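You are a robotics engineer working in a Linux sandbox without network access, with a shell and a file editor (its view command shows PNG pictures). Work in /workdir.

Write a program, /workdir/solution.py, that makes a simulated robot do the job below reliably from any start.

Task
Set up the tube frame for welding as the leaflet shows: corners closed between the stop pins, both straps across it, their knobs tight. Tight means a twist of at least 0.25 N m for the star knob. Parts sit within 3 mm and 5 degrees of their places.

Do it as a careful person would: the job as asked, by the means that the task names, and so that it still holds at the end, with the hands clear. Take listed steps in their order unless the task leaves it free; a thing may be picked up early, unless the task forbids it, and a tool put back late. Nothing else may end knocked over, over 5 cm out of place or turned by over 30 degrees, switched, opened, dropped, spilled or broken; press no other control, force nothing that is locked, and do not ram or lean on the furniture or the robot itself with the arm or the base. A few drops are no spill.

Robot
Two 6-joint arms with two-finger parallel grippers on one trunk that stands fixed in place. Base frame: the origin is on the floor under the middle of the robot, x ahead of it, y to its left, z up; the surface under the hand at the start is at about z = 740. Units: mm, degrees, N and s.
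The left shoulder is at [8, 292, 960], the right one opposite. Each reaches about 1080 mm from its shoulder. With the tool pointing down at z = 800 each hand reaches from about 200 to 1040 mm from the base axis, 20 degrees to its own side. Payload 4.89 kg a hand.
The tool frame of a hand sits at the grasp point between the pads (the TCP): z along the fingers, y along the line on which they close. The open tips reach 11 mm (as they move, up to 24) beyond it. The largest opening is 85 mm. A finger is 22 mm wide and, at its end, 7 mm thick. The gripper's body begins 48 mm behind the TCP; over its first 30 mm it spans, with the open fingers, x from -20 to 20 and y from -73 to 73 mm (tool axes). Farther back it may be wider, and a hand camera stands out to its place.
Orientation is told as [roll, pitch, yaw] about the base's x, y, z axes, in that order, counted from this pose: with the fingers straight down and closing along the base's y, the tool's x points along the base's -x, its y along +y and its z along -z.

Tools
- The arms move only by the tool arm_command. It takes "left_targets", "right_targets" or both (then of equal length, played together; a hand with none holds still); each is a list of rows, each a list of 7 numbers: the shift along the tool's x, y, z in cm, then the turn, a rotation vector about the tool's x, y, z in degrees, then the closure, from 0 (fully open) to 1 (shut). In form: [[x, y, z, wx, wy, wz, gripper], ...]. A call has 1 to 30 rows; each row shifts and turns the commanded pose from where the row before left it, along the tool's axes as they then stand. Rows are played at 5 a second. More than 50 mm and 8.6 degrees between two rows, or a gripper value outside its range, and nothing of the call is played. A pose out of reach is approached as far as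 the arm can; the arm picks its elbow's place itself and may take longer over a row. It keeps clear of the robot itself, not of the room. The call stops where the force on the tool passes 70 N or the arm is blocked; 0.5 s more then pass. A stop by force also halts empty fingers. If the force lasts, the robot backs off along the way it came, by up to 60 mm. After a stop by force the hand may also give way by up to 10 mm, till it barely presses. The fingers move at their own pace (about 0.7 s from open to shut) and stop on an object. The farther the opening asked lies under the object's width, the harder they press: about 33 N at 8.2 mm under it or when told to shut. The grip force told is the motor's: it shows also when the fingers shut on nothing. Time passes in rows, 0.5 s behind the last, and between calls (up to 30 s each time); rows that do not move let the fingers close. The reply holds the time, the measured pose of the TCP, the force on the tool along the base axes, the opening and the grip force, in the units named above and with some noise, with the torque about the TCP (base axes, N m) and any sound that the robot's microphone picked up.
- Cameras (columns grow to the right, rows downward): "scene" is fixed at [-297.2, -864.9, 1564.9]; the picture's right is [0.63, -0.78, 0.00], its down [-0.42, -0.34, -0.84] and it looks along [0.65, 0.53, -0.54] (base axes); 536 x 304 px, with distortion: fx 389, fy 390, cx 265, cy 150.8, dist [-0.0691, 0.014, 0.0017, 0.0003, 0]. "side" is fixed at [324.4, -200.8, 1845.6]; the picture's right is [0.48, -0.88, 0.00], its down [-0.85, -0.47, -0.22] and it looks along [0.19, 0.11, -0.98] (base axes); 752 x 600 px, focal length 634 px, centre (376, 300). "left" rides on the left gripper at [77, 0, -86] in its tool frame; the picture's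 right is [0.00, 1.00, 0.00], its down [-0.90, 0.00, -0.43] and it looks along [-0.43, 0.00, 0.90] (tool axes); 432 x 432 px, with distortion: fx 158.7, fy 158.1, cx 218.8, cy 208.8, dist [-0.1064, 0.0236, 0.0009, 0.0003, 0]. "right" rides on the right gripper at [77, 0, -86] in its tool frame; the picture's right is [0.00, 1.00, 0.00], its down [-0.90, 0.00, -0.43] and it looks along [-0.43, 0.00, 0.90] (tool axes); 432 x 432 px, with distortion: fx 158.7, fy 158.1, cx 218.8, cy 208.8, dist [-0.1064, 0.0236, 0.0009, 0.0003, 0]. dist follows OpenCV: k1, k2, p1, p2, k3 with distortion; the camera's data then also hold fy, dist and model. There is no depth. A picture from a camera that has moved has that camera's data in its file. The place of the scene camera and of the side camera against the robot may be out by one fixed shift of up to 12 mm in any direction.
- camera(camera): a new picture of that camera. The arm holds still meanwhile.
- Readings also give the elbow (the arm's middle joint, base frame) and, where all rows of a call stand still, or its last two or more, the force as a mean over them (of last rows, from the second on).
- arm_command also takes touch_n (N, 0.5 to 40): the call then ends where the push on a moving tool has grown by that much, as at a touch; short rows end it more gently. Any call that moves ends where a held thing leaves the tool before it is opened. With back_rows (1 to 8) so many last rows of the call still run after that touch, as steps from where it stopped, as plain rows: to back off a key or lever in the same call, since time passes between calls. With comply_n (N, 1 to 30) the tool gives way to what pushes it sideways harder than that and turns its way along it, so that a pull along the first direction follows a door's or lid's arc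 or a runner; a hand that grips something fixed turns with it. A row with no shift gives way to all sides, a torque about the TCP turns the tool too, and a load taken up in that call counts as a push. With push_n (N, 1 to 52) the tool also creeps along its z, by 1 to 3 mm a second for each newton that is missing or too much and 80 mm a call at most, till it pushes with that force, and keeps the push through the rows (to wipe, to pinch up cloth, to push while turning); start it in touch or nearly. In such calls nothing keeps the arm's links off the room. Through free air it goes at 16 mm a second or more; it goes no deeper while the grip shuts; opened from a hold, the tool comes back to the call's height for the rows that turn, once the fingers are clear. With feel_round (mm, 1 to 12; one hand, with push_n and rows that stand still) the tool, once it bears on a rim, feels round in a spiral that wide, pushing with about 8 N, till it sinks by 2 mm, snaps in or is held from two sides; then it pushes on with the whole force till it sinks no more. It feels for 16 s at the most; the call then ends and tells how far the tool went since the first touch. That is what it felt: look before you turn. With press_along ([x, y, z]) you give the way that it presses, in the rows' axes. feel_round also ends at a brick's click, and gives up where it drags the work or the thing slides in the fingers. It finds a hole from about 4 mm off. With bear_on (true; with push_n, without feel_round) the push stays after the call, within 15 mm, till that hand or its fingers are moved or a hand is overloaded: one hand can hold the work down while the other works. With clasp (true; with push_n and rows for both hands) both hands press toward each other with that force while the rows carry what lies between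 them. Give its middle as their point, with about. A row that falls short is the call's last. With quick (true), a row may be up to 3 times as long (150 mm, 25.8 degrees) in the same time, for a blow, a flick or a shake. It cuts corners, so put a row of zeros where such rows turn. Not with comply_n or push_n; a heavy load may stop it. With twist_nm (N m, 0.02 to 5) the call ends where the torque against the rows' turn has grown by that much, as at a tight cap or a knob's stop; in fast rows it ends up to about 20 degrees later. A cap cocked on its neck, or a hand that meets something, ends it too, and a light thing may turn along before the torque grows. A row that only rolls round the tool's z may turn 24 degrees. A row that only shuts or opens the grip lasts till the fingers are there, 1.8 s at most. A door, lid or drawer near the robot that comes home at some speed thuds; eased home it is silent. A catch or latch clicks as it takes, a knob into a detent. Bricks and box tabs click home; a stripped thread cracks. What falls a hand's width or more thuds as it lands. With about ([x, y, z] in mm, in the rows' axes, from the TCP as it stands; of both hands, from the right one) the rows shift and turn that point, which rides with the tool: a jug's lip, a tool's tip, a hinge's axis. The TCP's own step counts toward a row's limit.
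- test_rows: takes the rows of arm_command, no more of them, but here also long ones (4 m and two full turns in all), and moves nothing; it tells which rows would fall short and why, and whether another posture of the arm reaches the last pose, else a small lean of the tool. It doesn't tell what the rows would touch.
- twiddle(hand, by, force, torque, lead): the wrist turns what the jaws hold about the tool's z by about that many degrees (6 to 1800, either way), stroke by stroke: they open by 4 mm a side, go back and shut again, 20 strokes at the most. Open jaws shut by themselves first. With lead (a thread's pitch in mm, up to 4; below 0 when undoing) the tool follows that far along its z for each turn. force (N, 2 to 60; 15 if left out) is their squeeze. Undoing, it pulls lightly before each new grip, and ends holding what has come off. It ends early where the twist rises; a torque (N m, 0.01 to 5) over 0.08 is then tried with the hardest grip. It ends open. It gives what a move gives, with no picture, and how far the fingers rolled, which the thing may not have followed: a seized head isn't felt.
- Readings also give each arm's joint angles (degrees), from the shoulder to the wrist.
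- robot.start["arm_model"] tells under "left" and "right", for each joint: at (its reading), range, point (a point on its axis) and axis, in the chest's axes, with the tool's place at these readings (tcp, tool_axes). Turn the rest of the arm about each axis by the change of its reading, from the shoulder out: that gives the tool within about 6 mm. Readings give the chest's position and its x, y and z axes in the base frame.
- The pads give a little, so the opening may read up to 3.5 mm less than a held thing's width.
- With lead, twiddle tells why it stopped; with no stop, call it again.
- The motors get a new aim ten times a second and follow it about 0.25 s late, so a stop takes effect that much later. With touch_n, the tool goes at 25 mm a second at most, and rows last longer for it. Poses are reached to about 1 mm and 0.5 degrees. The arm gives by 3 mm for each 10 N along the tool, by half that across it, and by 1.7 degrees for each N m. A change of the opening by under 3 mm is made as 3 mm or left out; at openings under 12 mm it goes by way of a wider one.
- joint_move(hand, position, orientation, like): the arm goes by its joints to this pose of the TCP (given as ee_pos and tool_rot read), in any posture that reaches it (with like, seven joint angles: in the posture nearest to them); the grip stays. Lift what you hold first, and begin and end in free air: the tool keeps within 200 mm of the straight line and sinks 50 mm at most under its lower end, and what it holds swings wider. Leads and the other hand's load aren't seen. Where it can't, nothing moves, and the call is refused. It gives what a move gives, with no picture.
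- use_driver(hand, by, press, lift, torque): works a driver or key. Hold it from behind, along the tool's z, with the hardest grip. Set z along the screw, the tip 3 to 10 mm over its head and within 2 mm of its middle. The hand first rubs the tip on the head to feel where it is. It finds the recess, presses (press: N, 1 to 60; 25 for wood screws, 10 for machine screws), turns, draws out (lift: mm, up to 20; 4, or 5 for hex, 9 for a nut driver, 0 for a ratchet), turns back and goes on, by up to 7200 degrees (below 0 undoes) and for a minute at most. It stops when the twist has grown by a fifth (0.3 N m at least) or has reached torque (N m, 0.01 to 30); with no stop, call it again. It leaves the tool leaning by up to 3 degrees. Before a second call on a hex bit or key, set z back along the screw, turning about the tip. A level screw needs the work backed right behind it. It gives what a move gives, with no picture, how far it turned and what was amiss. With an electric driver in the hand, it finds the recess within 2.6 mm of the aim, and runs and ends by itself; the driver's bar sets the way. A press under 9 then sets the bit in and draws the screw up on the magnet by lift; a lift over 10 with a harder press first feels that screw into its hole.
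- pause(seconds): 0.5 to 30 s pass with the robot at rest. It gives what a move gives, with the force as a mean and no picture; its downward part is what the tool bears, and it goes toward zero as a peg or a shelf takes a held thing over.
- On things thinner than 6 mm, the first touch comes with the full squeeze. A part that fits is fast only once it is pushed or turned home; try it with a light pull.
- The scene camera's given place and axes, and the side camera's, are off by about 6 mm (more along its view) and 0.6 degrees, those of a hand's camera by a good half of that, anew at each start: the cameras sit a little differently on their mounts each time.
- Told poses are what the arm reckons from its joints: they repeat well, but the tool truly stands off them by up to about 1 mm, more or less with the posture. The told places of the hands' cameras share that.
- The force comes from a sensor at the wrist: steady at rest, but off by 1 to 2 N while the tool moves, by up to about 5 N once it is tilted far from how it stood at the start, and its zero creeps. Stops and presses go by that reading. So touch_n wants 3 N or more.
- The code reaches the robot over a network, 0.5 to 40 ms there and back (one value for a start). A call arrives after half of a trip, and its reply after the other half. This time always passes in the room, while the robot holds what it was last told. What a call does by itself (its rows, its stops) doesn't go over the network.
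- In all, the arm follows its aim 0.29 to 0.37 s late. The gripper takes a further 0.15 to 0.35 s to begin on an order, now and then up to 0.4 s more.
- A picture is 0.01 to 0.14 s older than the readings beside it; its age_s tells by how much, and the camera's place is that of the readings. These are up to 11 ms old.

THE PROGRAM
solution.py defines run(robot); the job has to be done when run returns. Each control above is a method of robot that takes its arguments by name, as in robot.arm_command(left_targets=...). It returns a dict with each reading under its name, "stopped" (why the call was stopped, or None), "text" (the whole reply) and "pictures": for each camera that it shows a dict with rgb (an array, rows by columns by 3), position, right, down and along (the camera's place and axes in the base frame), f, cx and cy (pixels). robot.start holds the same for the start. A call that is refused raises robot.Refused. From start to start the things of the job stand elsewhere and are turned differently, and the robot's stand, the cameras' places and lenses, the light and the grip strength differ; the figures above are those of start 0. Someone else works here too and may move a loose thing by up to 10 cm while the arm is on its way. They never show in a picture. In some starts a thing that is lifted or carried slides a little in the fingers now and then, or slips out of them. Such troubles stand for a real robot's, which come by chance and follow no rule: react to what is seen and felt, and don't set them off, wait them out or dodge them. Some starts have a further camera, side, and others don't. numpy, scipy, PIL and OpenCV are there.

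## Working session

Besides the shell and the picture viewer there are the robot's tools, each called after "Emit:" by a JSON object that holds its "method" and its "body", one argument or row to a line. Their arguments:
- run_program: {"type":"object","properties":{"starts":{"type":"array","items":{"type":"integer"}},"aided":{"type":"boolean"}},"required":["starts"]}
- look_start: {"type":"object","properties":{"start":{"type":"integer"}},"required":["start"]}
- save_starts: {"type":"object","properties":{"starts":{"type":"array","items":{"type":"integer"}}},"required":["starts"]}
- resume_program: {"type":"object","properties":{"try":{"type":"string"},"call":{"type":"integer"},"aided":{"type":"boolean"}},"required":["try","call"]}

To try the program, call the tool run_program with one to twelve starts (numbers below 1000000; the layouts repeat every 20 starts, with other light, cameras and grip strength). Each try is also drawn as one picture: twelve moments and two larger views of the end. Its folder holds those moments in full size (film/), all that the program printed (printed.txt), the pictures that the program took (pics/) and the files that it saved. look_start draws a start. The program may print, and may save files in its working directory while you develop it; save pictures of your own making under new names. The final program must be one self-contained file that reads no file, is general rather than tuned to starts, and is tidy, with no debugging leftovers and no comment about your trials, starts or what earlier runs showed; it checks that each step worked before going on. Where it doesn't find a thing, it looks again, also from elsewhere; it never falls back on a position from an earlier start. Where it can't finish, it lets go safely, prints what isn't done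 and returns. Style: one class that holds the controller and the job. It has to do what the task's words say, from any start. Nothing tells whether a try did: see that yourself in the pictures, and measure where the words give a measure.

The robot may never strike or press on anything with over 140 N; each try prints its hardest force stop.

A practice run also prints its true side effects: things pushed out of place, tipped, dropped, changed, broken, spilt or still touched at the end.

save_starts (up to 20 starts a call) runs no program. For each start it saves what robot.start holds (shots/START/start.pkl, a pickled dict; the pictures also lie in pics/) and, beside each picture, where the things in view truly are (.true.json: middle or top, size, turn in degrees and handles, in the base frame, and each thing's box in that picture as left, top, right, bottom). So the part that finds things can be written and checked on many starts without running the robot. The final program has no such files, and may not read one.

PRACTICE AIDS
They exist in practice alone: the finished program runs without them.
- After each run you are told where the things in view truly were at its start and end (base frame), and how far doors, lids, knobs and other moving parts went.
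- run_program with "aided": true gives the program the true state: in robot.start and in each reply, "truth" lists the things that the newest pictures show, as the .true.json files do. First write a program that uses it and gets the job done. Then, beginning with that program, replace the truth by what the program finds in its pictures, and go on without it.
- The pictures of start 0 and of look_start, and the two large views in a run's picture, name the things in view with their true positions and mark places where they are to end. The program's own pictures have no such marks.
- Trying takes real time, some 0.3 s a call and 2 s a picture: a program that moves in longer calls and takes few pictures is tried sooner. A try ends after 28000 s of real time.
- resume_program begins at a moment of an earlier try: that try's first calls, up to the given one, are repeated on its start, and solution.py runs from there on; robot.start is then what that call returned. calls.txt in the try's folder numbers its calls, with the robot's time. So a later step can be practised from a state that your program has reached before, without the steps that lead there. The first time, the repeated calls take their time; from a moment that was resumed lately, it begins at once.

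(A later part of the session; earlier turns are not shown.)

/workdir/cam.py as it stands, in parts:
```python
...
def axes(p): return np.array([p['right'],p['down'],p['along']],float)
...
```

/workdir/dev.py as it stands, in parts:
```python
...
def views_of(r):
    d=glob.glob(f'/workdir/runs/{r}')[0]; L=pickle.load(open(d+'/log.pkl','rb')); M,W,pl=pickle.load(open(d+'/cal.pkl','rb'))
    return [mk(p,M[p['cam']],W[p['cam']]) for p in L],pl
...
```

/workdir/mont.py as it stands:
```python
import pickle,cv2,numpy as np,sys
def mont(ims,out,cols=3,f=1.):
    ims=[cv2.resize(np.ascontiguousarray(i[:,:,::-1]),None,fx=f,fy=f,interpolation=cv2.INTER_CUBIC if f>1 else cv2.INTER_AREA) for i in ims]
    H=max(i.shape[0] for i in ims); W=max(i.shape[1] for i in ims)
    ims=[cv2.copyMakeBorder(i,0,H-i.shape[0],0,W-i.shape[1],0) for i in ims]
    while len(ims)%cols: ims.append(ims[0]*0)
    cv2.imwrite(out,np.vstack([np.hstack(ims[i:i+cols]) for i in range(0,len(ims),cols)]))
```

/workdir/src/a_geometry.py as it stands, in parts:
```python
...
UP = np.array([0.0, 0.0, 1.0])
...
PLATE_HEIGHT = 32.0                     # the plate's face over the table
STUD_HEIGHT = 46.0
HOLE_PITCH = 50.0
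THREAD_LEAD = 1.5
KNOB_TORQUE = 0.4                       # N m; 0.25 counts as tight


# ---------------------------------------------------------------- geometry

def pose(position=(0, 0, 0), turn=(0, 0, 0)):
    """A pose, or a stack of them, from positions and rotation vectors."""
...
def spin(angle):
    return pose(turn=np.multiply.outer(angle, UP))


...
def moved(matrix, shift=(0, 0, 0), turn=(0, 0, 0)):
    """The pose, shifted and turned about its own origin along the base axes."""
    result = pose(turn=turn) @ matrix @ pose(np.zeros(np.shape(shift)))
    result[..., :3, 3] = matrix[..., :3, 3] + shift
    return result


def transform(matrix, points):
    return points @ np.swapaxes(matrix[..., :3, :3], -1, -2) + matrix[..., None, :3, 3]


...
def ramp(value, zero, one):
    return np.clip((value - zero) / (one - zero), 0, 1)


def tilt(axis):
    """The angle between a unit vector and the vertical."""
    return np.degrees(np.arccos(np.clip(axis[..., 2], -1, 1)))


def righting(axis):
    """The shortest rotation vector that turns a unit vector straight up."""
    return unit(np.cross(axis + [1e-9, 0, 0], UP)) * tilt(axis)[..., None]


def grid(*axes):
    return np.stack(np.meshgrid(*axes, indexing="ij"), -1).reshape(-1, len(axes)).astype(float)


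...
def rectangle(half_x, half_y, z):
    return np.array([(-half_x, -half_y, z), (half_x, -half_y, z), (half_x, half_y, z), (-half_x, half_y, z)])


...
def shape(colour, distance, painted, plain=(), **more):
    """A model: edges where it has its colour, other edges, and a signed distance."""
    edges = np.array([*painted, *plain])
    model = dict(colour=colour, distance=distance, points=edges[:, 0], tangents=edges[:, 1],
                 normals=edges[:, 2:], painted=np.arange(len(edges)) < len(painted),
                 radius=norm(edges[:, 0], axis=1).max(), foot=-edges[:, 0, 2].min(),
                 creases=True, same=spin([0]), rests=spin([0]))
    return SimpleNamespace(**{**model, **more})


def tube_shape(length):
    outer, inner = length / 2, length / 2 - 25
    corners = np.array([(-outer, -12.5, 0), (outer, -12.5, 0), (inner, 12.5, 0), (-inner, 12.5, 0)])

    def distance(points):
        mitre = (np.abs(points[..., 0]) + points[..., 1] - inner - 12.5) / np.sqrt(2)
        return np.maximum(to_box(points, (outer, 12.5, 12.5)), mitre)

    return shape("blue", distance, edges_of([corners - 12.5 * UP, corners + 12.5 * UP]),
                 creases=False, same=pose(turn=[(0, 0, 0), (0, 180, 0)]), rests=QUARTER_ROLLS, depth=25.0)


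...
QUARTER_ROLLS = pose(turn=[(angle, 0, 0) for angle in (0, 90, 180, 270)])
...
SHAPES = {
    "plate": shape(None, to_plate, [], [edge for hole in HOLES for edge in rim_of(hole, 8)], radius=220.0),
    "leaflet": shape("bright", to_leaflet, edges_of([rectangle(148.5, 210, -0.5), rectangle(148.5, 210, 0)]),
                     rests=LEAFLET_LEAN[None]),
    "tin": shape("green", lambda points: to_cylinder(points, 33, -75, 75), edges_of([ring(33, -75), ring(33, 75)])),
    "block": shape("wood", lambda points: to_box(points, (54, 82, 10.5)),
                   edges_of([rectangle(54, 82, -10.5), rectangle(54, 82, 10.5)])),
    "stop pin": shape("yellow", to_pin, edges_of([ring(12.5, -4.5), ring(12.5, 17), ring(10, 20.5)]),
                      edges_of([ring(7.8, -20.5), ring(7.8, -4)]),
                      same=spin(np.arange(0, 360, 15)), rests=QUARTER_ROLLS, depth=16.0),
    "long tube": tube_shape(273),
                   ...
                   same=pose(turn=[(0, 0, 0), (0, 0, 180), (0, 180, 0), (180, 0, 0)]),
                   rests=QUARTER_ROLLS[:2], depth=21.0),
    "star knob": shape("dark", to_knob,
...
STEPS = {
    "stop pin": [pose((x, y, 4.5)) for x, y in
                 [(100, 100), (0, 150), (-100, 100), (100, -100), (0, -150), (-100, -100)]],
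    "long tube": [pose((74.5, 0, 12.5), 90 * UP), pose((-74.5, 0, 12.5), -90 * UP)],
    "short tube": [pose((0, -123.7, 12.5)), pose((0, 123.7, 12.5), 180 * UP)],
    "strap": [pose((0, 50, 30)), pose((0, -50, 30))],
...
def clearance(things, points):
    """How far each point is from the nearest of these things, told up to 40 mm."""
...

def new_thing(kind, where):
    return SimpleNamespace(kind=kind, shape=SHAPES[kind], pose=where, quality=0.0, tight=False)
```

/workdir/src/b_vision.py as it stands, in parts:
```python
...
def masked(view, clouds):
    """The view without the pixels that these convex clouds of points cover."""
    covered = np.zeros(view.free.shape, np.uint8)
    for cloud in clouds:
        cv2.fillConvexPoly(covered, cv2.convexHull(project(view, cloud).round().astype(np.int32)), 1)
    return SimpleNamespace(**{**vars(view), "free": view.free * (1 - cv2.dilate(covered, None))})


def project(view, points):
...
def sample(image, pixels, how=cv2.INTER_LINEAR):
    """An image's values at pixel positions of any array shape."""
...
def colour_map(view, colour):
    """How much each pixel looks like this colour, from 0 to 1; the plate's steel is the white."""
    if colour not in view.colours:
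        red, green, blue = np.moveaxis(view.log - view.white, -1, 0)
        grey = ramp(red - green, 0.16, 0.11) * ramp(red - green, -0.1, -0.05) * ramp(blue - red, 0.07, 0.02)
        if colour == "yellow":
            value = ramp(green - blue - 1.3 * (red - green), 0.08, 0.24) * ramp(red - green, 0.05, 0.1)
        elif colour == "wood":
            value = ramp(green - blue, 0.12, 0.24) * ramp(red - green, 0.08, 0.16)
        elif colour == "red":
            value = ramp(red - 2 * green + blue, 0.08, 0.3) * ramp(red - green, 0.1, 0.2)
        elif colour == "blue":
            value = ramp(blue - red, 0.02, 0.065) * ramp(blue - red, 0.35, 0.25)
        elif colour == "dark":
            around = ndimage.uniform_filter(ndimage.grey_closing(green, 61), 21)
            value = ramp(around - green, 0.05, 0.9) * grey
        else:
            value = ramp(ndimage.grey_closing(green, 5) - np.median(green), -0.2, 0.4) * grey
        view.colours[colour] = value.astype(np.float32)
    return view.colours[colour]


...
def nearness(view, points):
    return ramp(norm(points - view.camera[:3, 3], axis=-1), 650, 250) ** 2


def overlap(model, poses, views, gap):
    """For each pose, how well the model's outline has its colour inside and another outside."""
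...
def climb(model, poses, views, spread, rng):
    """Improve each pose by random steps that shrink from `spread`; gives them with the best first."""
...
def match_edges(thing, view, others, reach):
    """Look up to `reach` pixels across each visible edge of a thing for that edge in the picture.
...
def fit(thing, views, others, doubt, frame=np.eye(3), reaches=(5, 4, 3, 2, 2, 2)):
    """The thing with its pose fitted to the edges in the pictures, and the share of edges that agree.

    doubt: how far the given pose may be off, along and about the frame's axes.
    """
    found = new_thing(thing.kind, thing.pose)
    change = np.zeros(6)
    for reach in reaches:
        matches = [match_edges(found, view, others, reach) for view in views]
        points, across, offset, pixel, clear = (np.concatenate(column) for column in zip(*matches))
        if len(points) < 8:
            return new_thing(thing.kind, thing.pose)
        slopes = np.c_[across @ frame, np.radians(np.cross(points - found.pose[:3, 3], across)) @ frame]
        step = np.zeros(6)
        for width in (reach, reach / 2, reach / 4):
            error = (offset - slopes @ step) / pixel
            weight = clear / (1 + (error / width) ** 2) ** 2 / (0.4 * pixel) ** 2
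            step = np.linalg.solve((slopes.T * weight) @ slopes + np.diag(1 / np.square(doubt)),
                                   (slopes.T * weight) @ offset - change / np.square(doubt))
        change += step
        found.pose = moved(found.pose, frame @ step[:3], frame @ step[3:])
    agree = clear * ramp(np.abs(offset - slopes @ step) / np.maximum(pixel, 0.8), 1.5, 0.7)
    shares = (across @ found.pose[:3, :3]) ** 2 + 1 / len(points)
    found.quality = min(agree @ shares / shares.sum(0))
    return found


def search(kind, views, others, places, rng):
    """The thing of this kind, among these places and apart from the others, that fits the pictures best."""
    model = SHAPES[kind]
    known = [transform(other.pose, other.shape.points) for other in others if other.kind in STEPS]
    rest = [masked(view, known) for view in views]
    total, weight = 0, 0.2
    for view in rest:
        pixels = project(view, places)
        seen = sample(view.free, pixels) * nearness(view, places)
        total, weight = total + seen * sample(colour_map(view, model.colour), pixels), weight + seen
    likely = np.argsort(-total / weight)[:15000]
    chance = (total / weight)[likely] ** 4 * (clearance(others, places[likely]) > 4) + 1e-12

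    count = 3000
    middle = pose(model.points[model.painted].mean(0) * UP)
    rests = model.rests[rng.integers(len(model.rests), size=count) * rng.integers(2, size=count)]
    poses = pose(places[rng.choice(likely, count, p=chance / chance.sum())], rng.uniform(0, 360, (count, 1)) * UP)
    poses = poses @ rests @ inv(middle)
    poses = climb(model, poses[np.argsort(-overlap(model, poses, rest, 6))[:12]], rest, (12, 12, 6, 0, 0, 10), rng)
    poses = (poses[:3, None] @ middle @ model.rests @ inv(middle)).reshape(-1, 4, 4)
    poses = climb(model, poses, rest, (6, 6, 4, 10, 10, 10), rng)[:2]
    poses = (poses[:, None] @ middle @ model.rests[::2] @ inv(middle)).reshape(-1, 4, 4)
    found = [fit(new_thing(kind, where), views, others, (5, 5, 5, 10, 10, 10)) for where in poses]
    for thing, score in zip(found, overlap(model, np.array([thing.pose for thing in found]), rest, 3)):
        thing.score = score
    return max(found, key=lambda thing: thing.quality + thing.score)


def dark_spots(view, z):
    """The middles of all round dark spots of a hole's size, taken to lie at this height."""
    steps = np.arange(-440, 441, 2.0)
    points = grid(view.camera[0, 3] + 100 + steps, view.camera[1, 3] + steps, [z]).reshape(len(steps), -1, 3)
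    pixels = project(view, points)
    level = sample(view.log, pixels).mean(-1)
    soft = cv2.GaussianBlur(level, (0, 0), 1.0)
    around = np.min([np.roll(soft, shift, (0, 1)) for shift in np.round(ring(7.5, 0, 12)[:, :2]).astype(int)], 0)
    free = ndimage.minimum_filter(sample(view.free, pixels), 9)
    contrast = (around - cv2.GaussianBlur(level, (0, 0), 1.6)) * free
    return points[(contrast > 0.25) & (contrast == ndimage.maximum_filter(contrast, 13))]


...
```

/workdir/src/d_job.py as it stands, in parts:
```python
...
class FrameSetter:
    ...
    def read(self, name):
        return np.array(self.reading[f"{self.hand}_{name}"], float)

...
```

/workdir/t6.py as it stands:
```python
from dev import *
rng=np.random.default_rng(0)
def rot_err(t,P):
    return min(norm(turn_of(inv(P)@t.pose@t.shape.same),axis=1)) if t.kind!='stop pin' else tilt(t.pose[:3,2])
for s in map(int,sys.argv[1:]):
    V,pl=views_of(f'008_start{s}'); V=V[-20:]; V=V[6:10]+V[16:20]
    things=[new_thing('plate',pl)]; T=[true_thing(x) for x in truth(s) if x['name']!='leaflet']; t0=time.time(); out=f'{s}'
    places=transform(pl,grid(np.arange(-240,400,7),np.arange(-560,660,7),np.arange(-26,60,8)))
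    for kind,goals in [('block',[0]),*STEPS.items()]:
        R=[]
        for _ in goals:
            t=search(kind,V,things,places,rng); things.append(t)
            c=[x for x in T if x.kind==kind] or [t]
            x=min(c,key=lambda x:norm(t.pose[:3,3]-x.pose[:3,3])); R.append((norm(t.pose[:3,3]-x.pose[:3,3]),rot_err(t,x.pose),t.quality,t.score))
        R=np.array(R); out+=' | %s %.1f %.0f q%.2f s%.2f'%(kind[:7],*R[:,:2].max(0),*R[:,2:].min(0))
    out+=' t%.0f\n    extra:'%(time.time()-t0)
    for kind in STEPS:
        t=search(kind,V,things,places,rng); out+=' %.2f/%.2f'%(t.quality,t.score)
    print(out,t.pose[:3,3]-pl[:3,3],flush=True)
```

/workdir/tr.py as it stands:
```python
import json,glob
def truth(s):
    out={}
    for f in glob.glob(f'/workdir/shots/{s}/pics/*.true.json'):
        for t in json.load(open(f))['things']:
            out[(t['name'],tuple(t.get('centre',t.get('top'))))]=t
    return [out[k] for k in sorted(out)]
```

```bash
cd /workdir && python - <<'E'
s=open('src/b_vision.py').read()
s=s.replace("    middle = pose(model.points[model.painted].mean(0) * UP)\n","    heights = model.points[model.painted, 2]\n    middle = pose((heights.min() + heights.max()) / 2 * UP)\n")
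a=s.index("    found = [fit(new_thing(kind, where), views, others, (5, 5, 5, 10"); b=s.index('def dark_spots')
s=s[:a]+'''    found = [fit(new_thing(kind, where), views, others, FREE) for where in poses]
    for where in (*poses, *(thing.pose for thing in found)):
        if (level := settled(model, where, others[0])) is not None:
            found.append(fit(new_thing(kind, level, resting=True), views, others, RESTING))
    for thing, score in zip(found, overlap(model, np.array([thing.pose for thing in found]), rest, 4)):
        thing.score = score
    return max(found, key=lambda thing: thing.quality + thing.score + 0.15 * thing.resting)


'''+s[b:]
s=s.replace('''def search(''','''def settled(model, where, plate):
    """The nearest pose in which a model lies level on the table, the block, the plate or the tubes; or None."""
    up = max(where[:3, :3] @ model.rests[:, 2, :3, None], key=lambda axis: axis[2, 0])[:, 0]
    level = moved(where, turn=righting(up))
    heights = transform(level, model.points)[:, 2] - plate.pose[2, 3]
    gaps = [surface - heights.min() for surface in (-PLATE_HEIGHT, BLOCK_HEIGHT - PLATE_HEIGHT, 0, 25)]
    if model.sinks and level[2, 2] > 0.99:
        gaps += [gap - model.depth for gap in gaps[1:3]]
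    gap = min(gaps, key=abs)
    return moved(level, gap * UP) if tilt(up) < 25 and abs(gap) < 8 else None


def search(''')
s=s.replace('''    found = new_thing(thing.kind, thing.pose)
    change''','''    found = new_thing(thing.kind, thing.pose, thing.resting)
    change''')
open('src/b_vision.py','w').write(s)
s=open('src/a_geometry.py').read()
s=s.replace("STUD_HEIGHT = 46.0","BLOCK_HEIGHT = 21.0\nSTUD_HEIGHT = 46.0")
s=s.replace("0.25 counts as tight\n","""0.25 counts as tight
# How far a pose may be off, along and about three axes.
FREE = (5, 5, 5, 10, 10, 10)
RESTING = (5, 5, 0.1, 0.1, 0.1, 10)
""")
s=s.replace("creases=True, ","creases=True, sinks=False, ")
s=s.replace("rests=QUARTER_ROLLS, depth=16.0","rests=QUARTER_ROLLS, sinks=True, depth=16.0")
s=s.replace("rests=QUARTER_ROLLS[:2]","rests=QUARTER_ROLLS")
s=s.replace("def new_thing(kind, where):","def new_thing(kind, where, resting=False):").replace("pose=where, quality=0.0","pose=where, resting=resting, quality=0.0")
open('src/a_geometry.py','w').write(s)
E
export OMP_NUM_THREADS=1; sed -i 's/^    for kind in STEPS:/    for kind in ():/; s/\\n    extra://; s/print(out,t.pose\[:3,3\]-pl\[:3,3\],/print(out,/' t6.py; python t6.py 1 2 3 4 6 7 > /tmp/a.txt 2>&1 & python t6.py 8 9 11 12 14 18; wait; cat /tmp/a.txt
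```

```text
8 | block 0.0 0 q0.93 s0.64 | stop pi 0.7 0 q0.90 s0.79 | long tu 1.1 0 q0.89 s0.66 | short t 0.8 0 q0.91 s0.65 | strap 0.6 1 q0.96 s0.98 | star kn 1.0 0 q0.89 s0.68 t46
9 | block 0.0 0 q0.92 s0.79 | stop pi 0.7 0 q0.79 s0.79 | long tu 1.1 1 q0.69 s0.62 | short t 3.7 70 q0.43 s0.61 | strap 0.8 0 q0.93 s0.91 | star kn 0.7 0 q0.75 s0.57 t43
11 | block 0.0 0 q0.90 s0.80 | stop pi 0.4 0 q0.85 s0.80 | long tu 0.5 1 q0.81 s0.74 | short t 0.6 1 q0.94 s0.71 | strap 0.4 0 q0.98 s0.98 | star kn 0.9 1 q0.90 s0.64 t42
12 | block 0.0 0 q0.80 s0.78 | stop pi 2.0 0 q0.79 s0.81 | long tu 238.0 13 q0.70 s0.61 | short t 168.3 90 q0.40 s0.53 | strap 1.3 0 q0.88 s0.89 | star kn 1.4 0 q0.86 s0.60 t47
14 | block 0.0 0 q0.85 s0.74 | stop pi 0.4 0 q0.89 s0.75 | long tu 0.6 0 q0.92 s0.55 | short t 1.4 1 q0.79 s0.58 | strap 0.6 1 q0.94 s0.97 | star kn 0.4 0 q0.85 s0.65 t43
18 | block 0.0 0 q0.88 s0.76 | stop pi 0.6 0 q0.94 s0.77 | long tu 0.7 1 q0.86 s0.66 | short t 0.4 0 q0.95 s0.60 | strap 0.5 0 q0.96 s0.98 | star kn 0.5 1 q0.87 s0.64 t44
1 | block 0.0 0 q0.93 s0.74 | stop pi 5.6 0 q0.91 s0.78 | long tu 0.9 0 q0.85 s0.71 | short t 1.0 90 q0.32 s0.52 | strap 0.6 0 q0.96 s0.97 | star kn 0.9 1 q0.88 s0.66 t44
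2 | block 0.0 0 q0.91 s0.80 | stop pi 5.1 0 q0.92 s0.78 | long tu 1.9 1 q0.87 s0.69 | short t 1.1 1 q0.80 s0.46 | strap 0.7 0 q0.98 s0.98 | star kn 0.7 0 q0.90 s0.60 t42
3 | block 0.0 0 q0.92 s0.75 | stop pi 1.3 0 q0.85 s0.81 | long tu 1.5 0 q0.86 s0.73 | short t 2.0 1 q0.80 s0.77 | strap 1.4 0 q0.97 s0.97 | star kn 1.3 0 q0.83 s0.70 t45
4 | block 0.0 0 q0.90 s0.81 | stop pi 1.0 0 q0.88 s0.78 | long tu 0.5 0 q0.81 s0.63 | short t 1.0 0 q0.90 s0.61 | strap 1.6 0 q0.95 s0.98 | star kn 1.1 0 q0.88 s0.57 t46
6 | block 0.0 0 q0.83 s0.77 | stop pi 0.3 0 q0.81 s0.80 | long tu 0.9 0 q0.87 s0.71 | short t 0.5 0 q0.77 s0.58 | strap 0.4 0 q0.92 s0.90 | star kn 0.6 1 q0.85 s0.60 t41
7 | block 0.0 0 q0.85 s0.73 | stop pi 2.2 2 q0.86 s0.79 | long tu 0.4 0 q0.86 s0.76 | short t 0.8 0 q0.87 s0.81 | strap 0.6 0 q0.95 s0.98 | star kn 1.0 0 q0.92 s0.63 t40
```

```bash
cd /workdir && python - <<'E'
s=open('src/b_vision.py').read()
a=s.index("def settled("); b=s.index('def dark_spots')
s=s[:a]+'''def settled(model, where, others):
    """The pose near this one in which a model lies level on the table or on another thing; or None."""
    up = max(model.rests[:, 2, :3] @ where[:3, :3].T, key=lambda axis: axis[2])
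    level = moved(where, turn=righting(up))
    above = transform(level, model.points)[:, 2].min() - others[0].pose[2, 3]
    surfaces = [-PLATE_HEIGHT, BLOCK_HEIGHT - PLATE_HEIGHT, 0, 25, 35]
    if model.sinks and level[2, 2] > 0.99:
        surfaces += [surface - model.depth for surface in surfaces[1:3]]
    for surface in sorted(surfaces, key=lambda z: abs(z - above)):
        trial = moved(level, (surface - above) * UP)
        gaps = clearance(others, transform(trial, model.points))
        borne = surface == -PLATE_HEIGHT or gaps.min() < 2
        if tilt(up) < 25 and abs(surface - above) < 9 and borne and gaps[model.painted].min() > -3:
            return trial
    return None


def likely_poses(model, views, others, area):
    """Rough poses for the middle of a model: where the pictures show a patch of its colour and size."""
    places = transform(others[0].pose, grid(*area))
    total, weight = 0, 0.2
    for view in views:
        pixels = project(view, places)
        seen = sample(view.free, pixels) * nearness(view, places)
        total, weight = total + seen * sample(colour_map(view, model.colour), pixels), weight + seen
    share = (total / weight).astype(np.float32)
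    share[share > 0.2] *= clearance(others, places[share > 0.2]) > 2
    share = share.reshape([len(axis) for axis in area]) ** 2
    half = model.points[model.painted, :2].max(0)
    steps = AREA_STEP * np.arange(-(half.max() // AREA_STEP) - 3, half.max() // AREA_STEP + 4)
    angles = np.arange(0, 180, 6 if half[0] > 1.2 * half[1] else 180)
    scores = []
    for angle in angles:
        gap = (np.abs(grid(steps, steps) @ spin(angle)[:2, :2]) - half).max(1).reshape(len(steps), -1)
        inside, around = ramp(gap, 1, -4), ramp(np.abs(gap - 10), 8, 2)
        scores.append(cv2.filter2D(share, -1, inside / inside.sum() - 0.7 * around / around.sum()))
    best, turn = np.max(scores, 0), angles[np.argmax(scores, 0)]
    peaks = np.argsort(-(best * (best == ndimage.maximum_filter(best, 7))).ravel())[:5]
    return pose(places[peaks], turn.reshape(-1, 1)[peaks] * UP)


def search(kind, views, others, area, rng):
    """The thing of this kind, in an area round the plate (the first of the others), that fits the pictures best."""
    model = SHAPES[kind]
    known = [transform(other.pose, other.shape.points) for other in others if other.kind in STEPS]
    rest = [masked(view, known) for view in views]
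    heights = model.points[model.painted, 2]
    middle = pose((heights.min() + heights.max()) / 2 * UP)
    rolls = middle @ inv(model.rests[0]) @ model.rests @ inv(middle)

    def each(poses, turns):
        return (poses[:, None] @ turns).reshape(-1, 4, 4)

    poses = each(each(likely_poses(model, rest, others, area), spin(np.arange(0, 360, 20))), model.rests @ inv(middle))
    poses = climb(model, poses[np.argsort(-overlap(model, poses, rest, 6))[:8]], rest, (6, 6, 6, 0, 0, 8), rng)
    poses = climb(model, each(poses[:2], rolls), rest, (5, 5, 4, 8, 8, 8), rng)
    found = [fit(new_thing(kind, where), views, others, FREE) for where in each(poses[:1], rolls)]
    for where in [poses[0], *(thing.pose for thing in found)]:
        level = settled(model, where, others)
        if level is not None:
            found.append(fit(new_thing(kind, level, resting=True), views, others, RESTING))
    for thing, score in zip(found, overlap(model, np.array([thing.pose for thing in found]), rest, 4)):
        thing.score = score
    return max(found, key=lambda thing: thing.quality + thing.score + 0.15 * thing.resting)


'''+s[b:]
s=s.replace('''        elif colour == "dark":''','''        elif colour == "green":
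            value = ramp(green - red, 0.15, 0.35) * ramp(green - blue, 0.03, 0.1)
        elif colour == "dark":''')
s=s.replace("        matches = [match_edges(found, view, others, reach) for view in views]\n","        matches = [match_edges(found, view, others, reach) for view in views]\n")
s=s.replace('''    change = np.zeros(6)
    for reach''','''    middle = thing.pose[:3, 3]
    views = [view for view in views if nearness(view, middle) > 0.15] or views[:1]
    others = [other for other in others
              if norm(other.pose[:3, 3] - middle) < other.shape.radius + thing.shape.radius + 60]
    change = np.zeros(6)
    for reach''')
open('src/b_vision.py','w').write(s)
s=open('src/a_geometry.py').read()
s=s.replace("THREAD_LEAD","AREA_STEP = 7.0                         # between the places at which things are looked for\nTHREAD_LEAD",1)
s=s.replace("(54, 82, 10.5)","(82, 54, 10.5)").replace("rectangle(54, 82, -10.5)","rectangle(82, 54, -10.5)")
open('src/a_geometry.py','w').write(s)
s=open('t6.py').read()
s=s.replace("places=transform(pl,grid(np.arange(-240,400,7),np.arange(-560,660,7),np.arange(-26,60,8)))","places=(np.arange(-240,420,7),np.arange(-560,660,7),np.arange(-26,60,7))")
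s=s.replace("[('block',[0]),","[('tin',[0]),('block',[0]),").replace("            c=[x","            if kind=='tin': out+=str((t.pose[:3,3]-pl[:3,3]).round())\n            c=[x")
open('t6.py','w').write(s)
E
export OMP_NUM_THREADS=1; python t6.py 1 2 3 4 6 7 > /tmp/a.txt 2>&1 & python t6.py 8 9 11 12 14 18; wait; cat /tmp/a.txt
cat > t5.py <<'E'
from dev import *
ims=[]
def g(*a): return (np.stack(a,-1)*255).astype(np.uint8)[:330]
for s in (1,4,12):
    V,pl=views_of(f'008_start{s}'); V=V[-20:]
    for a in V[6],V[17]:
        ims+=[a.rgb[:330],g(colour_map(a,'bright'),colour_map(a,'green'),.5-.5*a.free)]
mont(ims,'v/a.png',4)
E
python t5.py
```

```text
8[ 305. -618.   54.] | tin 0.0 0 q0.25 s0.28 | block 0.0 0 q0.93 s0.64 | stop pi 0.6 0 q0.89 s0.79 | long tu 1.1 0 q0.89 s0.66 | short t 0.8 0 q0.91 s0.65 | strap 0.6 1 q0.97 s0.98 | star kn 1.0 0 q0.88 s0.68 t27
9[ 317. -629.   43.] | tin 0.0 0 q0.18 s0.26 | block 0.0 0 q0.92 s0.79 | stop pi 0.7 0 q0.78 s0.80 | long tu 14.2 1 q0.33 s0.54 | short t 0.6 1 q0.75 s0.68 | strap 0.8 0 q0.93 s0.91 | star kn 0.7 0 q0.83 s0.57 t25
11[ 323. -603.   46.] | tin 0.0 0 q0.21 s0.26 | block 0.0 0 q0.90 s0.80 | stop pi 0.4 0 q0.87 s0.80 | long tu 0.6 1 q0.83 s0.74 | short t 0.6 1 q0.94 s0.71 | strap 0.4 0 q0.98 s0.98 | star kn 0.9 0 q0.91 s0.64 t25
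12[ 196. -629.   43.] | tin 0.0 0 q0.45 s0.41 | block 0.0 0 q0.80 s0.78 | stop pi 2.0 0 q0.77 s0.81 | long tu 2.2 11 q0.73 s0.65 | short t 1.7 0 q0.82 s0.55 | strap 1.3 0 q0.89 s0.89 | star kn 1.5 0 q0.86 s0.60 t25
14[411. 331.  37.] | tin 0.0 0 q0.31 s0.23 | block 0.0 0 q0.85 s0.74 | stop pi 0.4 0 q0.91 s0.74 | long tu 0.6 0 q0.91 s0.55 | short t 1.2 0 q0.75 s0.58 | strap 0.6 1 q0.94 s0.97 | star kn 0.3 0 q0.90 s0.65 t25
18[ 294. -598.   69.] | tin 0.0 0 q0.41 s0.29 | block 0.0 0 q0.88 s0.76 | stop pi 0.6 0 q0.91 s0.77 | long tu 0.6 1 q0.87 s0.66 | short t 0.4 0 q0.97 s0.60 | strap 0.5 0 q0.96 s0.98 | star kn 0.5 1 q0.91 s0.64 t29
1[ 293. -587.   82.] | tin 0.0 0 q0.23 s0.28 | block 0.0 0 q0.93 s0.74 | stop pi 0.6 0 q0.89 s0.79 | long tu 0.9 0 q0.86 s0.71 | short t 0.8 0 q0.90 s0.64 | strap 0.6 0 q0.96 s0.97 | star kn 0.9 1 q0.93 s0.66 t27
2[ 214. -607.   62.] | tin 0.0 0 q0.38 s0.27 | block 0.0 0 q0.91 s0.80 | stop pi 0.9 0 q0.92 s0.78 | long tu 1.9 1 q0.87 s0.69 | short t 1.1 1 q0.80 s0.46 | strap 0.7 0 q0.98 s0.98 | star kn 0.7 0 q0.93 s0.60 t23
3[ 318. -629.   43.] | tin 0.0 0 q0.55 s0.27 | block 0.0 0 q0.92 s0.75 | stop pi 1.3 0 q0.85 s0.80 | long tu 1.6 0 q0.86 s0.73 | short t 2.0 1 q0.80 s0.77 | strap 1.4 0 q0.97 s0.97 | star kn 1.2 0 q0.85 s0.70 t28
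4[418. 330.  42.] | tin 0.0 0 q0.32 s0.24 | block 0.0 0 q0.90 s0.81 | stop pi 1.0 0 q0.82 s0.79 | long tu 0.5 0 q0.81 s0.63 | short t 4.2 1 q0.65 s0.64 | strap 1.6 0 q0.95 s0.98 | star kn 1.1 0 q0.89 s0.57 t25
6[ 333. -629.   43.] | tin 0.0 0 q0.15 s0.24 | block 0.0 0 q0.83 s0.77 | stop pi 0.3 0 q0.77 s0.80 | long tu 0.9 0 q0.87 s0.71 | short t 0.5 0 q0.77 s0.58 | strap 0.5 0 q0.92 s0.90 | star kn 0.8 0 q0.85 s0.59 t26
7[ 200. -635.   43.] | tin 0.0 0 q0.53 s0.47 | block 0.0 0 q0.85 s0.73 | stop pi 1.5 0 q0.74 s0.79 | long tu 0.4 0 q0.86 s0.76 | short t 0.8 0 q0.87 s0.81 | strap 0.6 0 q0.95 s0.98 | star kn 1.1 1 q0.93 s0.63 t27
```

View /workdir/v/a.png

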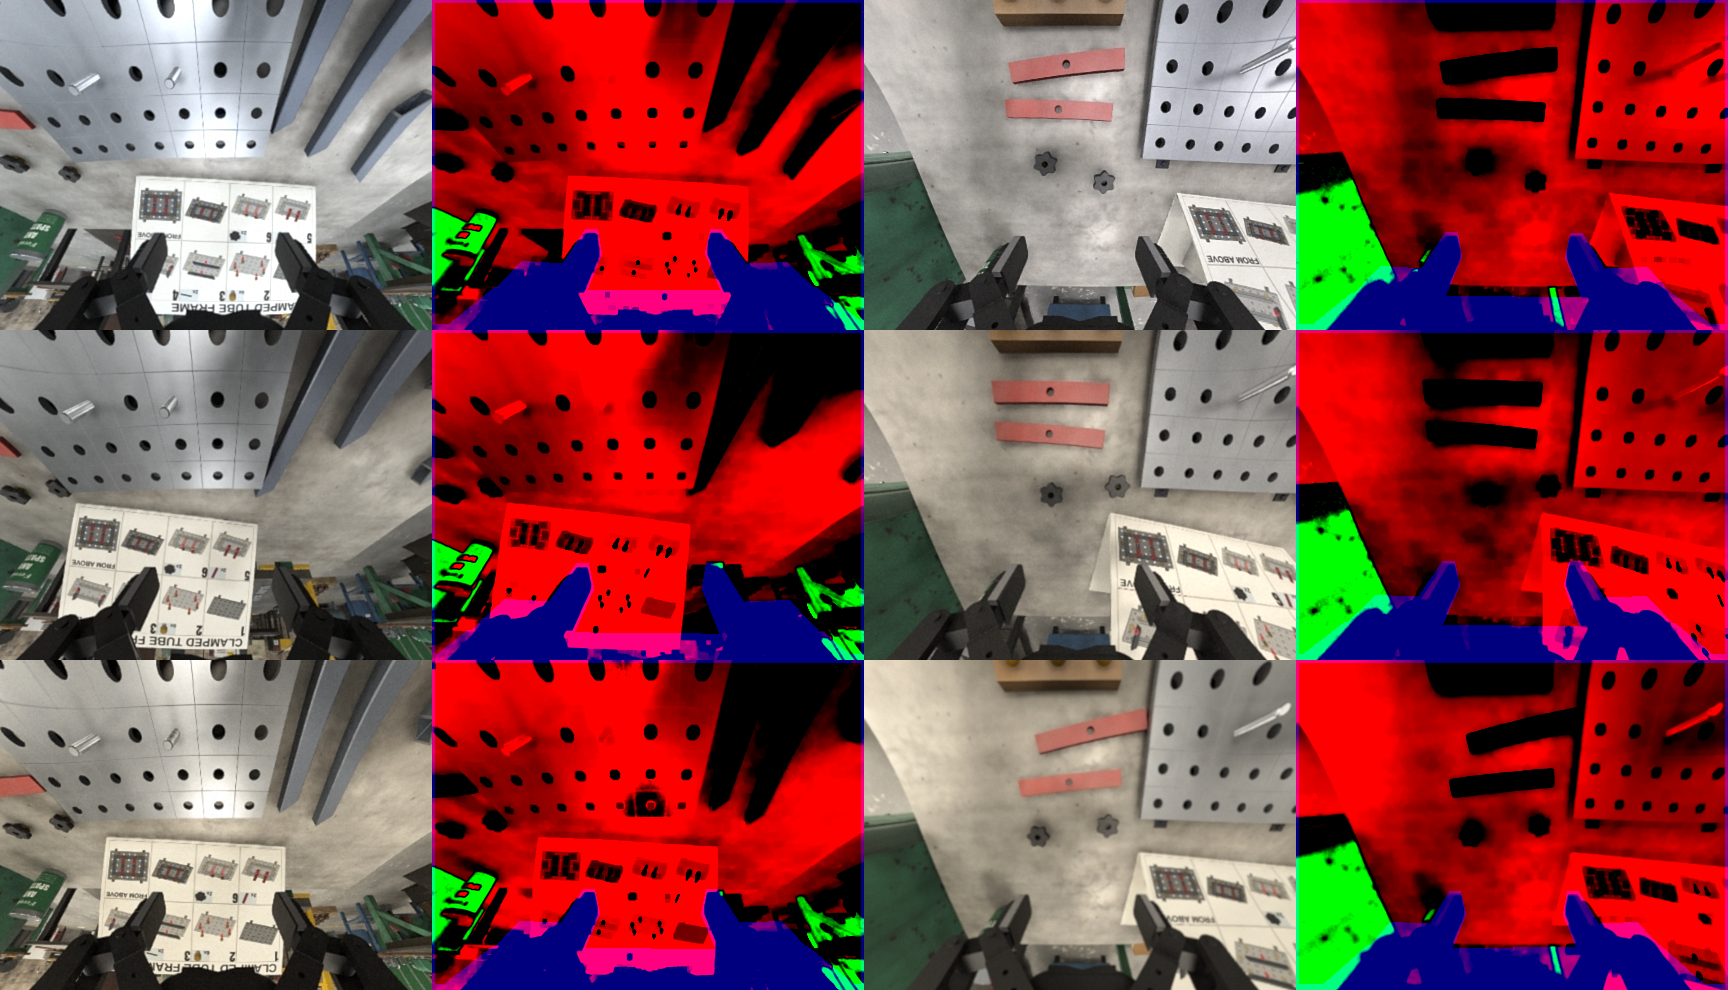

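```bash
cd /workdir && sed -n '/^def run/,$p' runs/006_start5/solution.py; cut -c1-330 runs/006_start5/printed.txt | grep -v "^move" | head -48; grep -A3 "feel\|sank\|went" runs/007_start0/printed.txt | cut -c1-500 | head -5
```

```text
def run(robot):
    b=B(robot); h='right'; b.grip[h]=1.
    def tr():
        print([(t['name'][:4],t['centre'],t['yaw'],t['tilt'],t['foot_top_z']) for t in robot.camera(camera=h)['truth'] if t['name'][:4] in('star','clam') and abs(t['centre'][1]+190)<20])
    def grip(h,w):
        b.grip[h]=G(w); o=b.cmd(h,[[0,0,0,0,0,0,b.grip[h]]]); print('grip',w,o[h+'_opening'],o[h+'_finger_force'],o[h+'_ee_pos'],o[h+'_contact_force'],o[h+'_wrist_torque'],o['stopped'])
    def show(o): print({k.replace('right_',''):v for k,v in o.items() if k not in('truth','text','pictures') and not k.startswith('left') and not k.startswith('chest') and 'joint' not in k and 'elbow' not in k})
    for i in range(15):
        o=b.cmd(h,[[0,0,.2,0,0,0,1]]); print(o[h+'_ee_pos'],o[h+'_contact_force'],o[h+'_wrist_torque'],o['stopped'],o.get('sound'))
        if o[h+'_contact_force'][2]>20: break
    tr()
    grip(h,38); b.move(h,[615,-190,880],[0,0,0]); tr()
    x,y=735,-443; st=-2
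    b.move(h,[x,y,880],[0,0,st],grip=G(50)); b.move(h,[x,y,810],[0,0,st])
    b.move(h,[x,y,768],[0,0,st],touch_n=8); grip(h,0)
    b.move(h,[x,y,880],[0,0,st],step=20)
    b.move(h,[615,-190,880],[0,0,0]); b.move(h,[615,-190,853],[0,0,0])
    b.move(h,[615,-190,830],[0,0,0],touch_n=5,step=1); tr()
    show(b.cmd(h,[[0,0,0,0,0,0,1]]*5,push_n=8)); tr()
    for i in range(8):
        o=b.last=robot.twiddle(hand=h,by=450,force=20,torque=.45,lead=1.25); show(o); tr()
        if o['stopped']: break
    b.grip[h]=1; grip(h,0)
    for i in range(8):
        o=b.cmd(h,[[0,0,0,0,0,1,1],[0,0,0,0,0,0,1],[0,0,0,0,0,0,1]]); print(o[h+'_tool_rot'],o[h+'_contact_force'],o[h+'_wrist_torque'],o[h+'_opening'],o['stopped'],o.get('sound'))
        if abs(o[h+'_wrist_torque'][2])>.55: break
    tr()
    b.save()
[614.9, -189.9, 846.0] [-0.3, 0.0, -2.0] [0.0, -0.06, 0.0] None None
[615.1, -190.0, 844.1] [-0.5, 0.5, -3.1] [-0.07, -0.06, -0.01] None None
[615.1, -190.1, 843.0] [0.1, 0.0, 0.6] [0.01, 0.02, -0.01] None None
[615.0, -189.9, 842.5] [-1.1, 0.0, 3.9] [0.0, -0.06, -0.01] None None
[615.1, -189.7, 841.8] [-1.7, -0.1, 6.3] [-0.01, -0.03, -0.01] None None
[615.5, -189.8, 840.8] [-2.2, -0.1, 9.9] [-0.04, 0.04, -0.01] None None
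[615.5, -189.8, 839.6] [-2.7, -0.5, 12.1] [0.02, 0.03, -0.01] None None
[615.2, -189.8, 838.2] [-1.6, 1.0, 12.0] [0.02, -0.01, 0.0] None None
[615.2, -189.7, 836.1] [-2.6, -0.8, 11.4] [0.06, 0.06, 0.0] None None
[615.1, -189.6, 833.6] [-2.9, -0.4, 11.6] [-0.04, 0.02, -0.01] None None
[615.2, -189.7, 832.2] [-3.4, -0.6, 11.6] [-0.02, 0.0, -0.01] None None
[615.1, -189.7, 830.0] [-2.2, 0.4, 12.1] [0.07, 0.0, -0.01] None None
[615.2, -189.7, 828.3] [-3.7, -1.0, 11.6] [0.04, 0.02, 0.0] None None
[615.1, -189.9, 826.5] [-2.1, 0.7, 11.7] [0.03, -0.01, 0.01] None None
[615.2, -189.5, 824.3] [-3.2, -0.2, 11.6] [-0.05, 0.03, -0.01] None None
[('clam', [615.0, -190.0, 805.0], 179.0, 0, [799.0, 810.0])]
grip 38 37.8 0.1 [615.2, -189.5, 824.3] [-0.2, 0.0, 1.1] [0.01, -0.05, -0.01] None
[('clam', [615.0, -190.0, 805.0], 179.0, 0, [799.0, 810.0])]
grip 0 36.7 25.4 [735.0, -442.8, 767.3] [-0.1, -0.2, 0.7] [0.01, -0.03, 0.0] None
[('clam', [615.0, -190.0, 805.0], 179.0, 0, [799.0, 810.0]), ('star', [615.0, -190.0, 827.0], 120.0, 0, [816.0, 839.0])]
{'stopped': None, 'time_s': 282.8, 'ee_pos': [614.5, -189.8, 843.5], 'tool_rot': [0.0, 0.4, 0.0], 'contact_force': [-4.0, 1.2, 8.1], 'mean force': [-3.36, 0.82, 6.75], 'wrist_torque': [0.03, 0.05, -0.02], 'opening': 36.7, 'finger_force': 25.9}
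[('clam', [615.0, -190.0, 805.0], 179.0, 0, [799.0, 810.0]), ('star', [615.0, -190.0, 827.0], 120.0, 0, [816.0, 839.0])]
{'stopped': None, 'time_s': 314.9, 'ee_pos': [614.4, -190.1, 843.0], 'tool_rot': [0.4, 0.1, -89.4], 'contact_force': [0.3, -0.2, 0.6], 'mean force': [-0.01, -0.03, -0.05], 'wrist_torque': [0.01, 0.04, -0.03], 'opening': 55.0, 'finger_force': 0.0, 'fingers rolled': 450.0, 'strokes': 4}
[('clam', [615.0, -190.0, 805.0], 179.0, 0, [799.0, 810.0]), ('star', [615.0, -190.0, 826.0], 30.0, 0, [814.0, 837.0])]
{'stopped': None, 'time_s': 356.4, 'ee_pos': [614.6, -190.1, 842.3], 'tool_rot': [0.9, -0.8, 0.8], 'contact_force': [-0.2, 0.0, -0.2], 'mean force': [-0.22, -0.11, -0.06], 'wrist_torque': [-0.01, -0.02, -0.02], 'opening': 55.4, 'finger_force': 0.1, 'fingers rolled': 450.0, 'strokes': 4}
[('clam', [615.0, -190.0, 805.0], 179.0, 0, [799.0, 810.0]), ('star', [615.0, -190.0, 824.0], -59.0, 0, [812.0, 835.0])]
{'stopped': None, 'time_s': 390.1, 'ee_pos': [614.3, -190.2, 841.6], 'tool_rot': [1.2, 0.7, -88.3], 'contact_force': [-0.4, 0.3, 0.0], 'mean force': [-0.21, 0.25, 0.23], 'wrist_torque': [-0.05, -0.06, -0.01], 'opening': 55.4, 'finger_force': 0.1, 'fingers rolled': 450.0, 'strokes': 4}
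[('clam', [615.0, -190.0, 805.0], 179.0, 0, [799.0, 810.0]), ('star', [615.0, -190.0, 822.0], -149.0, 0, [810.0, 833.0])]
{'stopped': None, 'time_s': 433.7, 'ee_pos': [614.6, -190.1, 840.4], 'tool_rot': [1.4, -1.4, 2.0], 'contact_force': [-0.2, -0.2, 0.5], 'mean force': [-0.03, -0.04, 0.24], 'wrist_torque': [0.01, -0.01, -0.02], 'opening': 55.4, 'finger_force': 0.1, 'fingers rolled': 450.0, 'strokes': 4}
[('clam', [615.0, -190.0, 803.0], 177.0, 0, [798.0, 809.0]), ('star', [615.0, -190.0, 820.0], 121.0, 0, [808.0, 831.0])]
{'stopped': 'the twist at the wrist rose to the torque asked for', 'time_s': 475.4, 'ee_pos': [614.2, -189.9, 840.0], 'tool_rot': [-0.5, -1.9, 49.5], 'contact_force': [-0.4, -0.3, 0.6], 'mean force': [-0.2, -0.25, 0.47], 'wrist_torque': [0.03, -0.06, -0.02], 'opening': 55.4, 'finger_force': 0.1, 'fingers rolled': 365.0, 'strokes
[('clam', [615.0, -190.0, 802.0], 175.0, 0, [797.0, 807.0]), ('star', [615.0, -190.0, 818.0], 109.0, 0, [807.0, 830.0])]
grip 0 36.7 25.9 [614.2, -189.9, 840.0] [-1.9, 0.0, 1.6] [-0.29, -0.3, 0.01] None
[-0.4, -1.9, 49.3] [-1.2, -0.4, 2.2] [-0.11, 0.14, 0.34] 36.7 None None
[-0.4, -1.9, 48.7] [-0.5, -0.3, 0.6] [-0.09, -0.16, 0.53] 37.1 None None
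[-0.4, -1.9, 47.7] [0.3, 0.6, 0.0] [-0.38, -0.36, 0.41] 37.1 None None
[-0.2, -1.9, 46.8] [-0.2, -0.2, -0.1] [-0.48, -0.3, 0.46] 37.4 None None
[-0.5, -2.0, 45.7] [0.6, -0.8, 0.2] [0.34, 0.14, 0.5] 37.4 None None
[-0.5, -2.0, 44.5] [-0.2, -1.0, 0.9] [0.0, -0.04, 0.47] 37.4 None None
[-0.4, -1.9, 43.7] [0.0, -0.8, -0.3] [-0.11, -0.1, 0.42] 37.8 None None
[-0.4, -1.9, 42.8] [-0.1, -0.4, 0.5] [0.19, -0.01, 0.61] 37.8 None None
[('clam', [615.0, -190.0, 802.0], 175.0, 0, [797.0, 807.0]), ('star', [615.0, -190.0, 818.0], 108.0, 0, [807.0, 830.0])]
{'stopped': None, 'time_s': 107.8, 'ee_pos': [767.9, -32.2, 802.8], 'tool_rot': [0.2, 0.4, 0.1], 'contact_force': [-2.8, -1.3, 5.8], 'mean force': [0.05, -0.78, 6.47], 'wrist_torque': [0.13, 0.11, 0.01], 'opening': 24.5, 'finger_force': 32.7, 'the right tool went since the first touch': [-0.1, 5.7, -1.3]}
[([767.0, -32.0, 786.0], -85.0, 67, [765.0, 808.0]), ([525.0, -440.0, 766.0], -90.0, 0, [745.0, 786.0]), ([525.0, -498.0, 766.0], -90.0, 0, [745.0, 786.0]), ([585.0, -382.0, 766.0], -90.0, 0, [745.0, 786.0]), ([585.0, -440.0, 766.0], -90.0, 0, [745.0, 786.0]), ([585.0, -498.0, 766.0], -90.0, 0, [745.0, 786.0])]
{'stopped': None, 'time_s': 109.7, 'ee_pos': [768.0, -32.2, 802.8], 'tool_rot': [0.2, 0.4, 0.1], 'contact_force': [-0.6, -1.1, -0.2], 'mean force': [-0.52, -0.91, -0.16], 'wrist_torque': [0.14, -0.09, 0.0], 'opening': 60.5, 'finger_force': 0.1}
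move right [765. -40. 880.] [0, 0, 0] -> [764.7, -40.9, 875.6] [-0.1, -0.6, -0.3] F [0.5, -0.8, -0.6] T [0.11, 0.06, -0.01] op 60.5 0.1 None t 110.8
```

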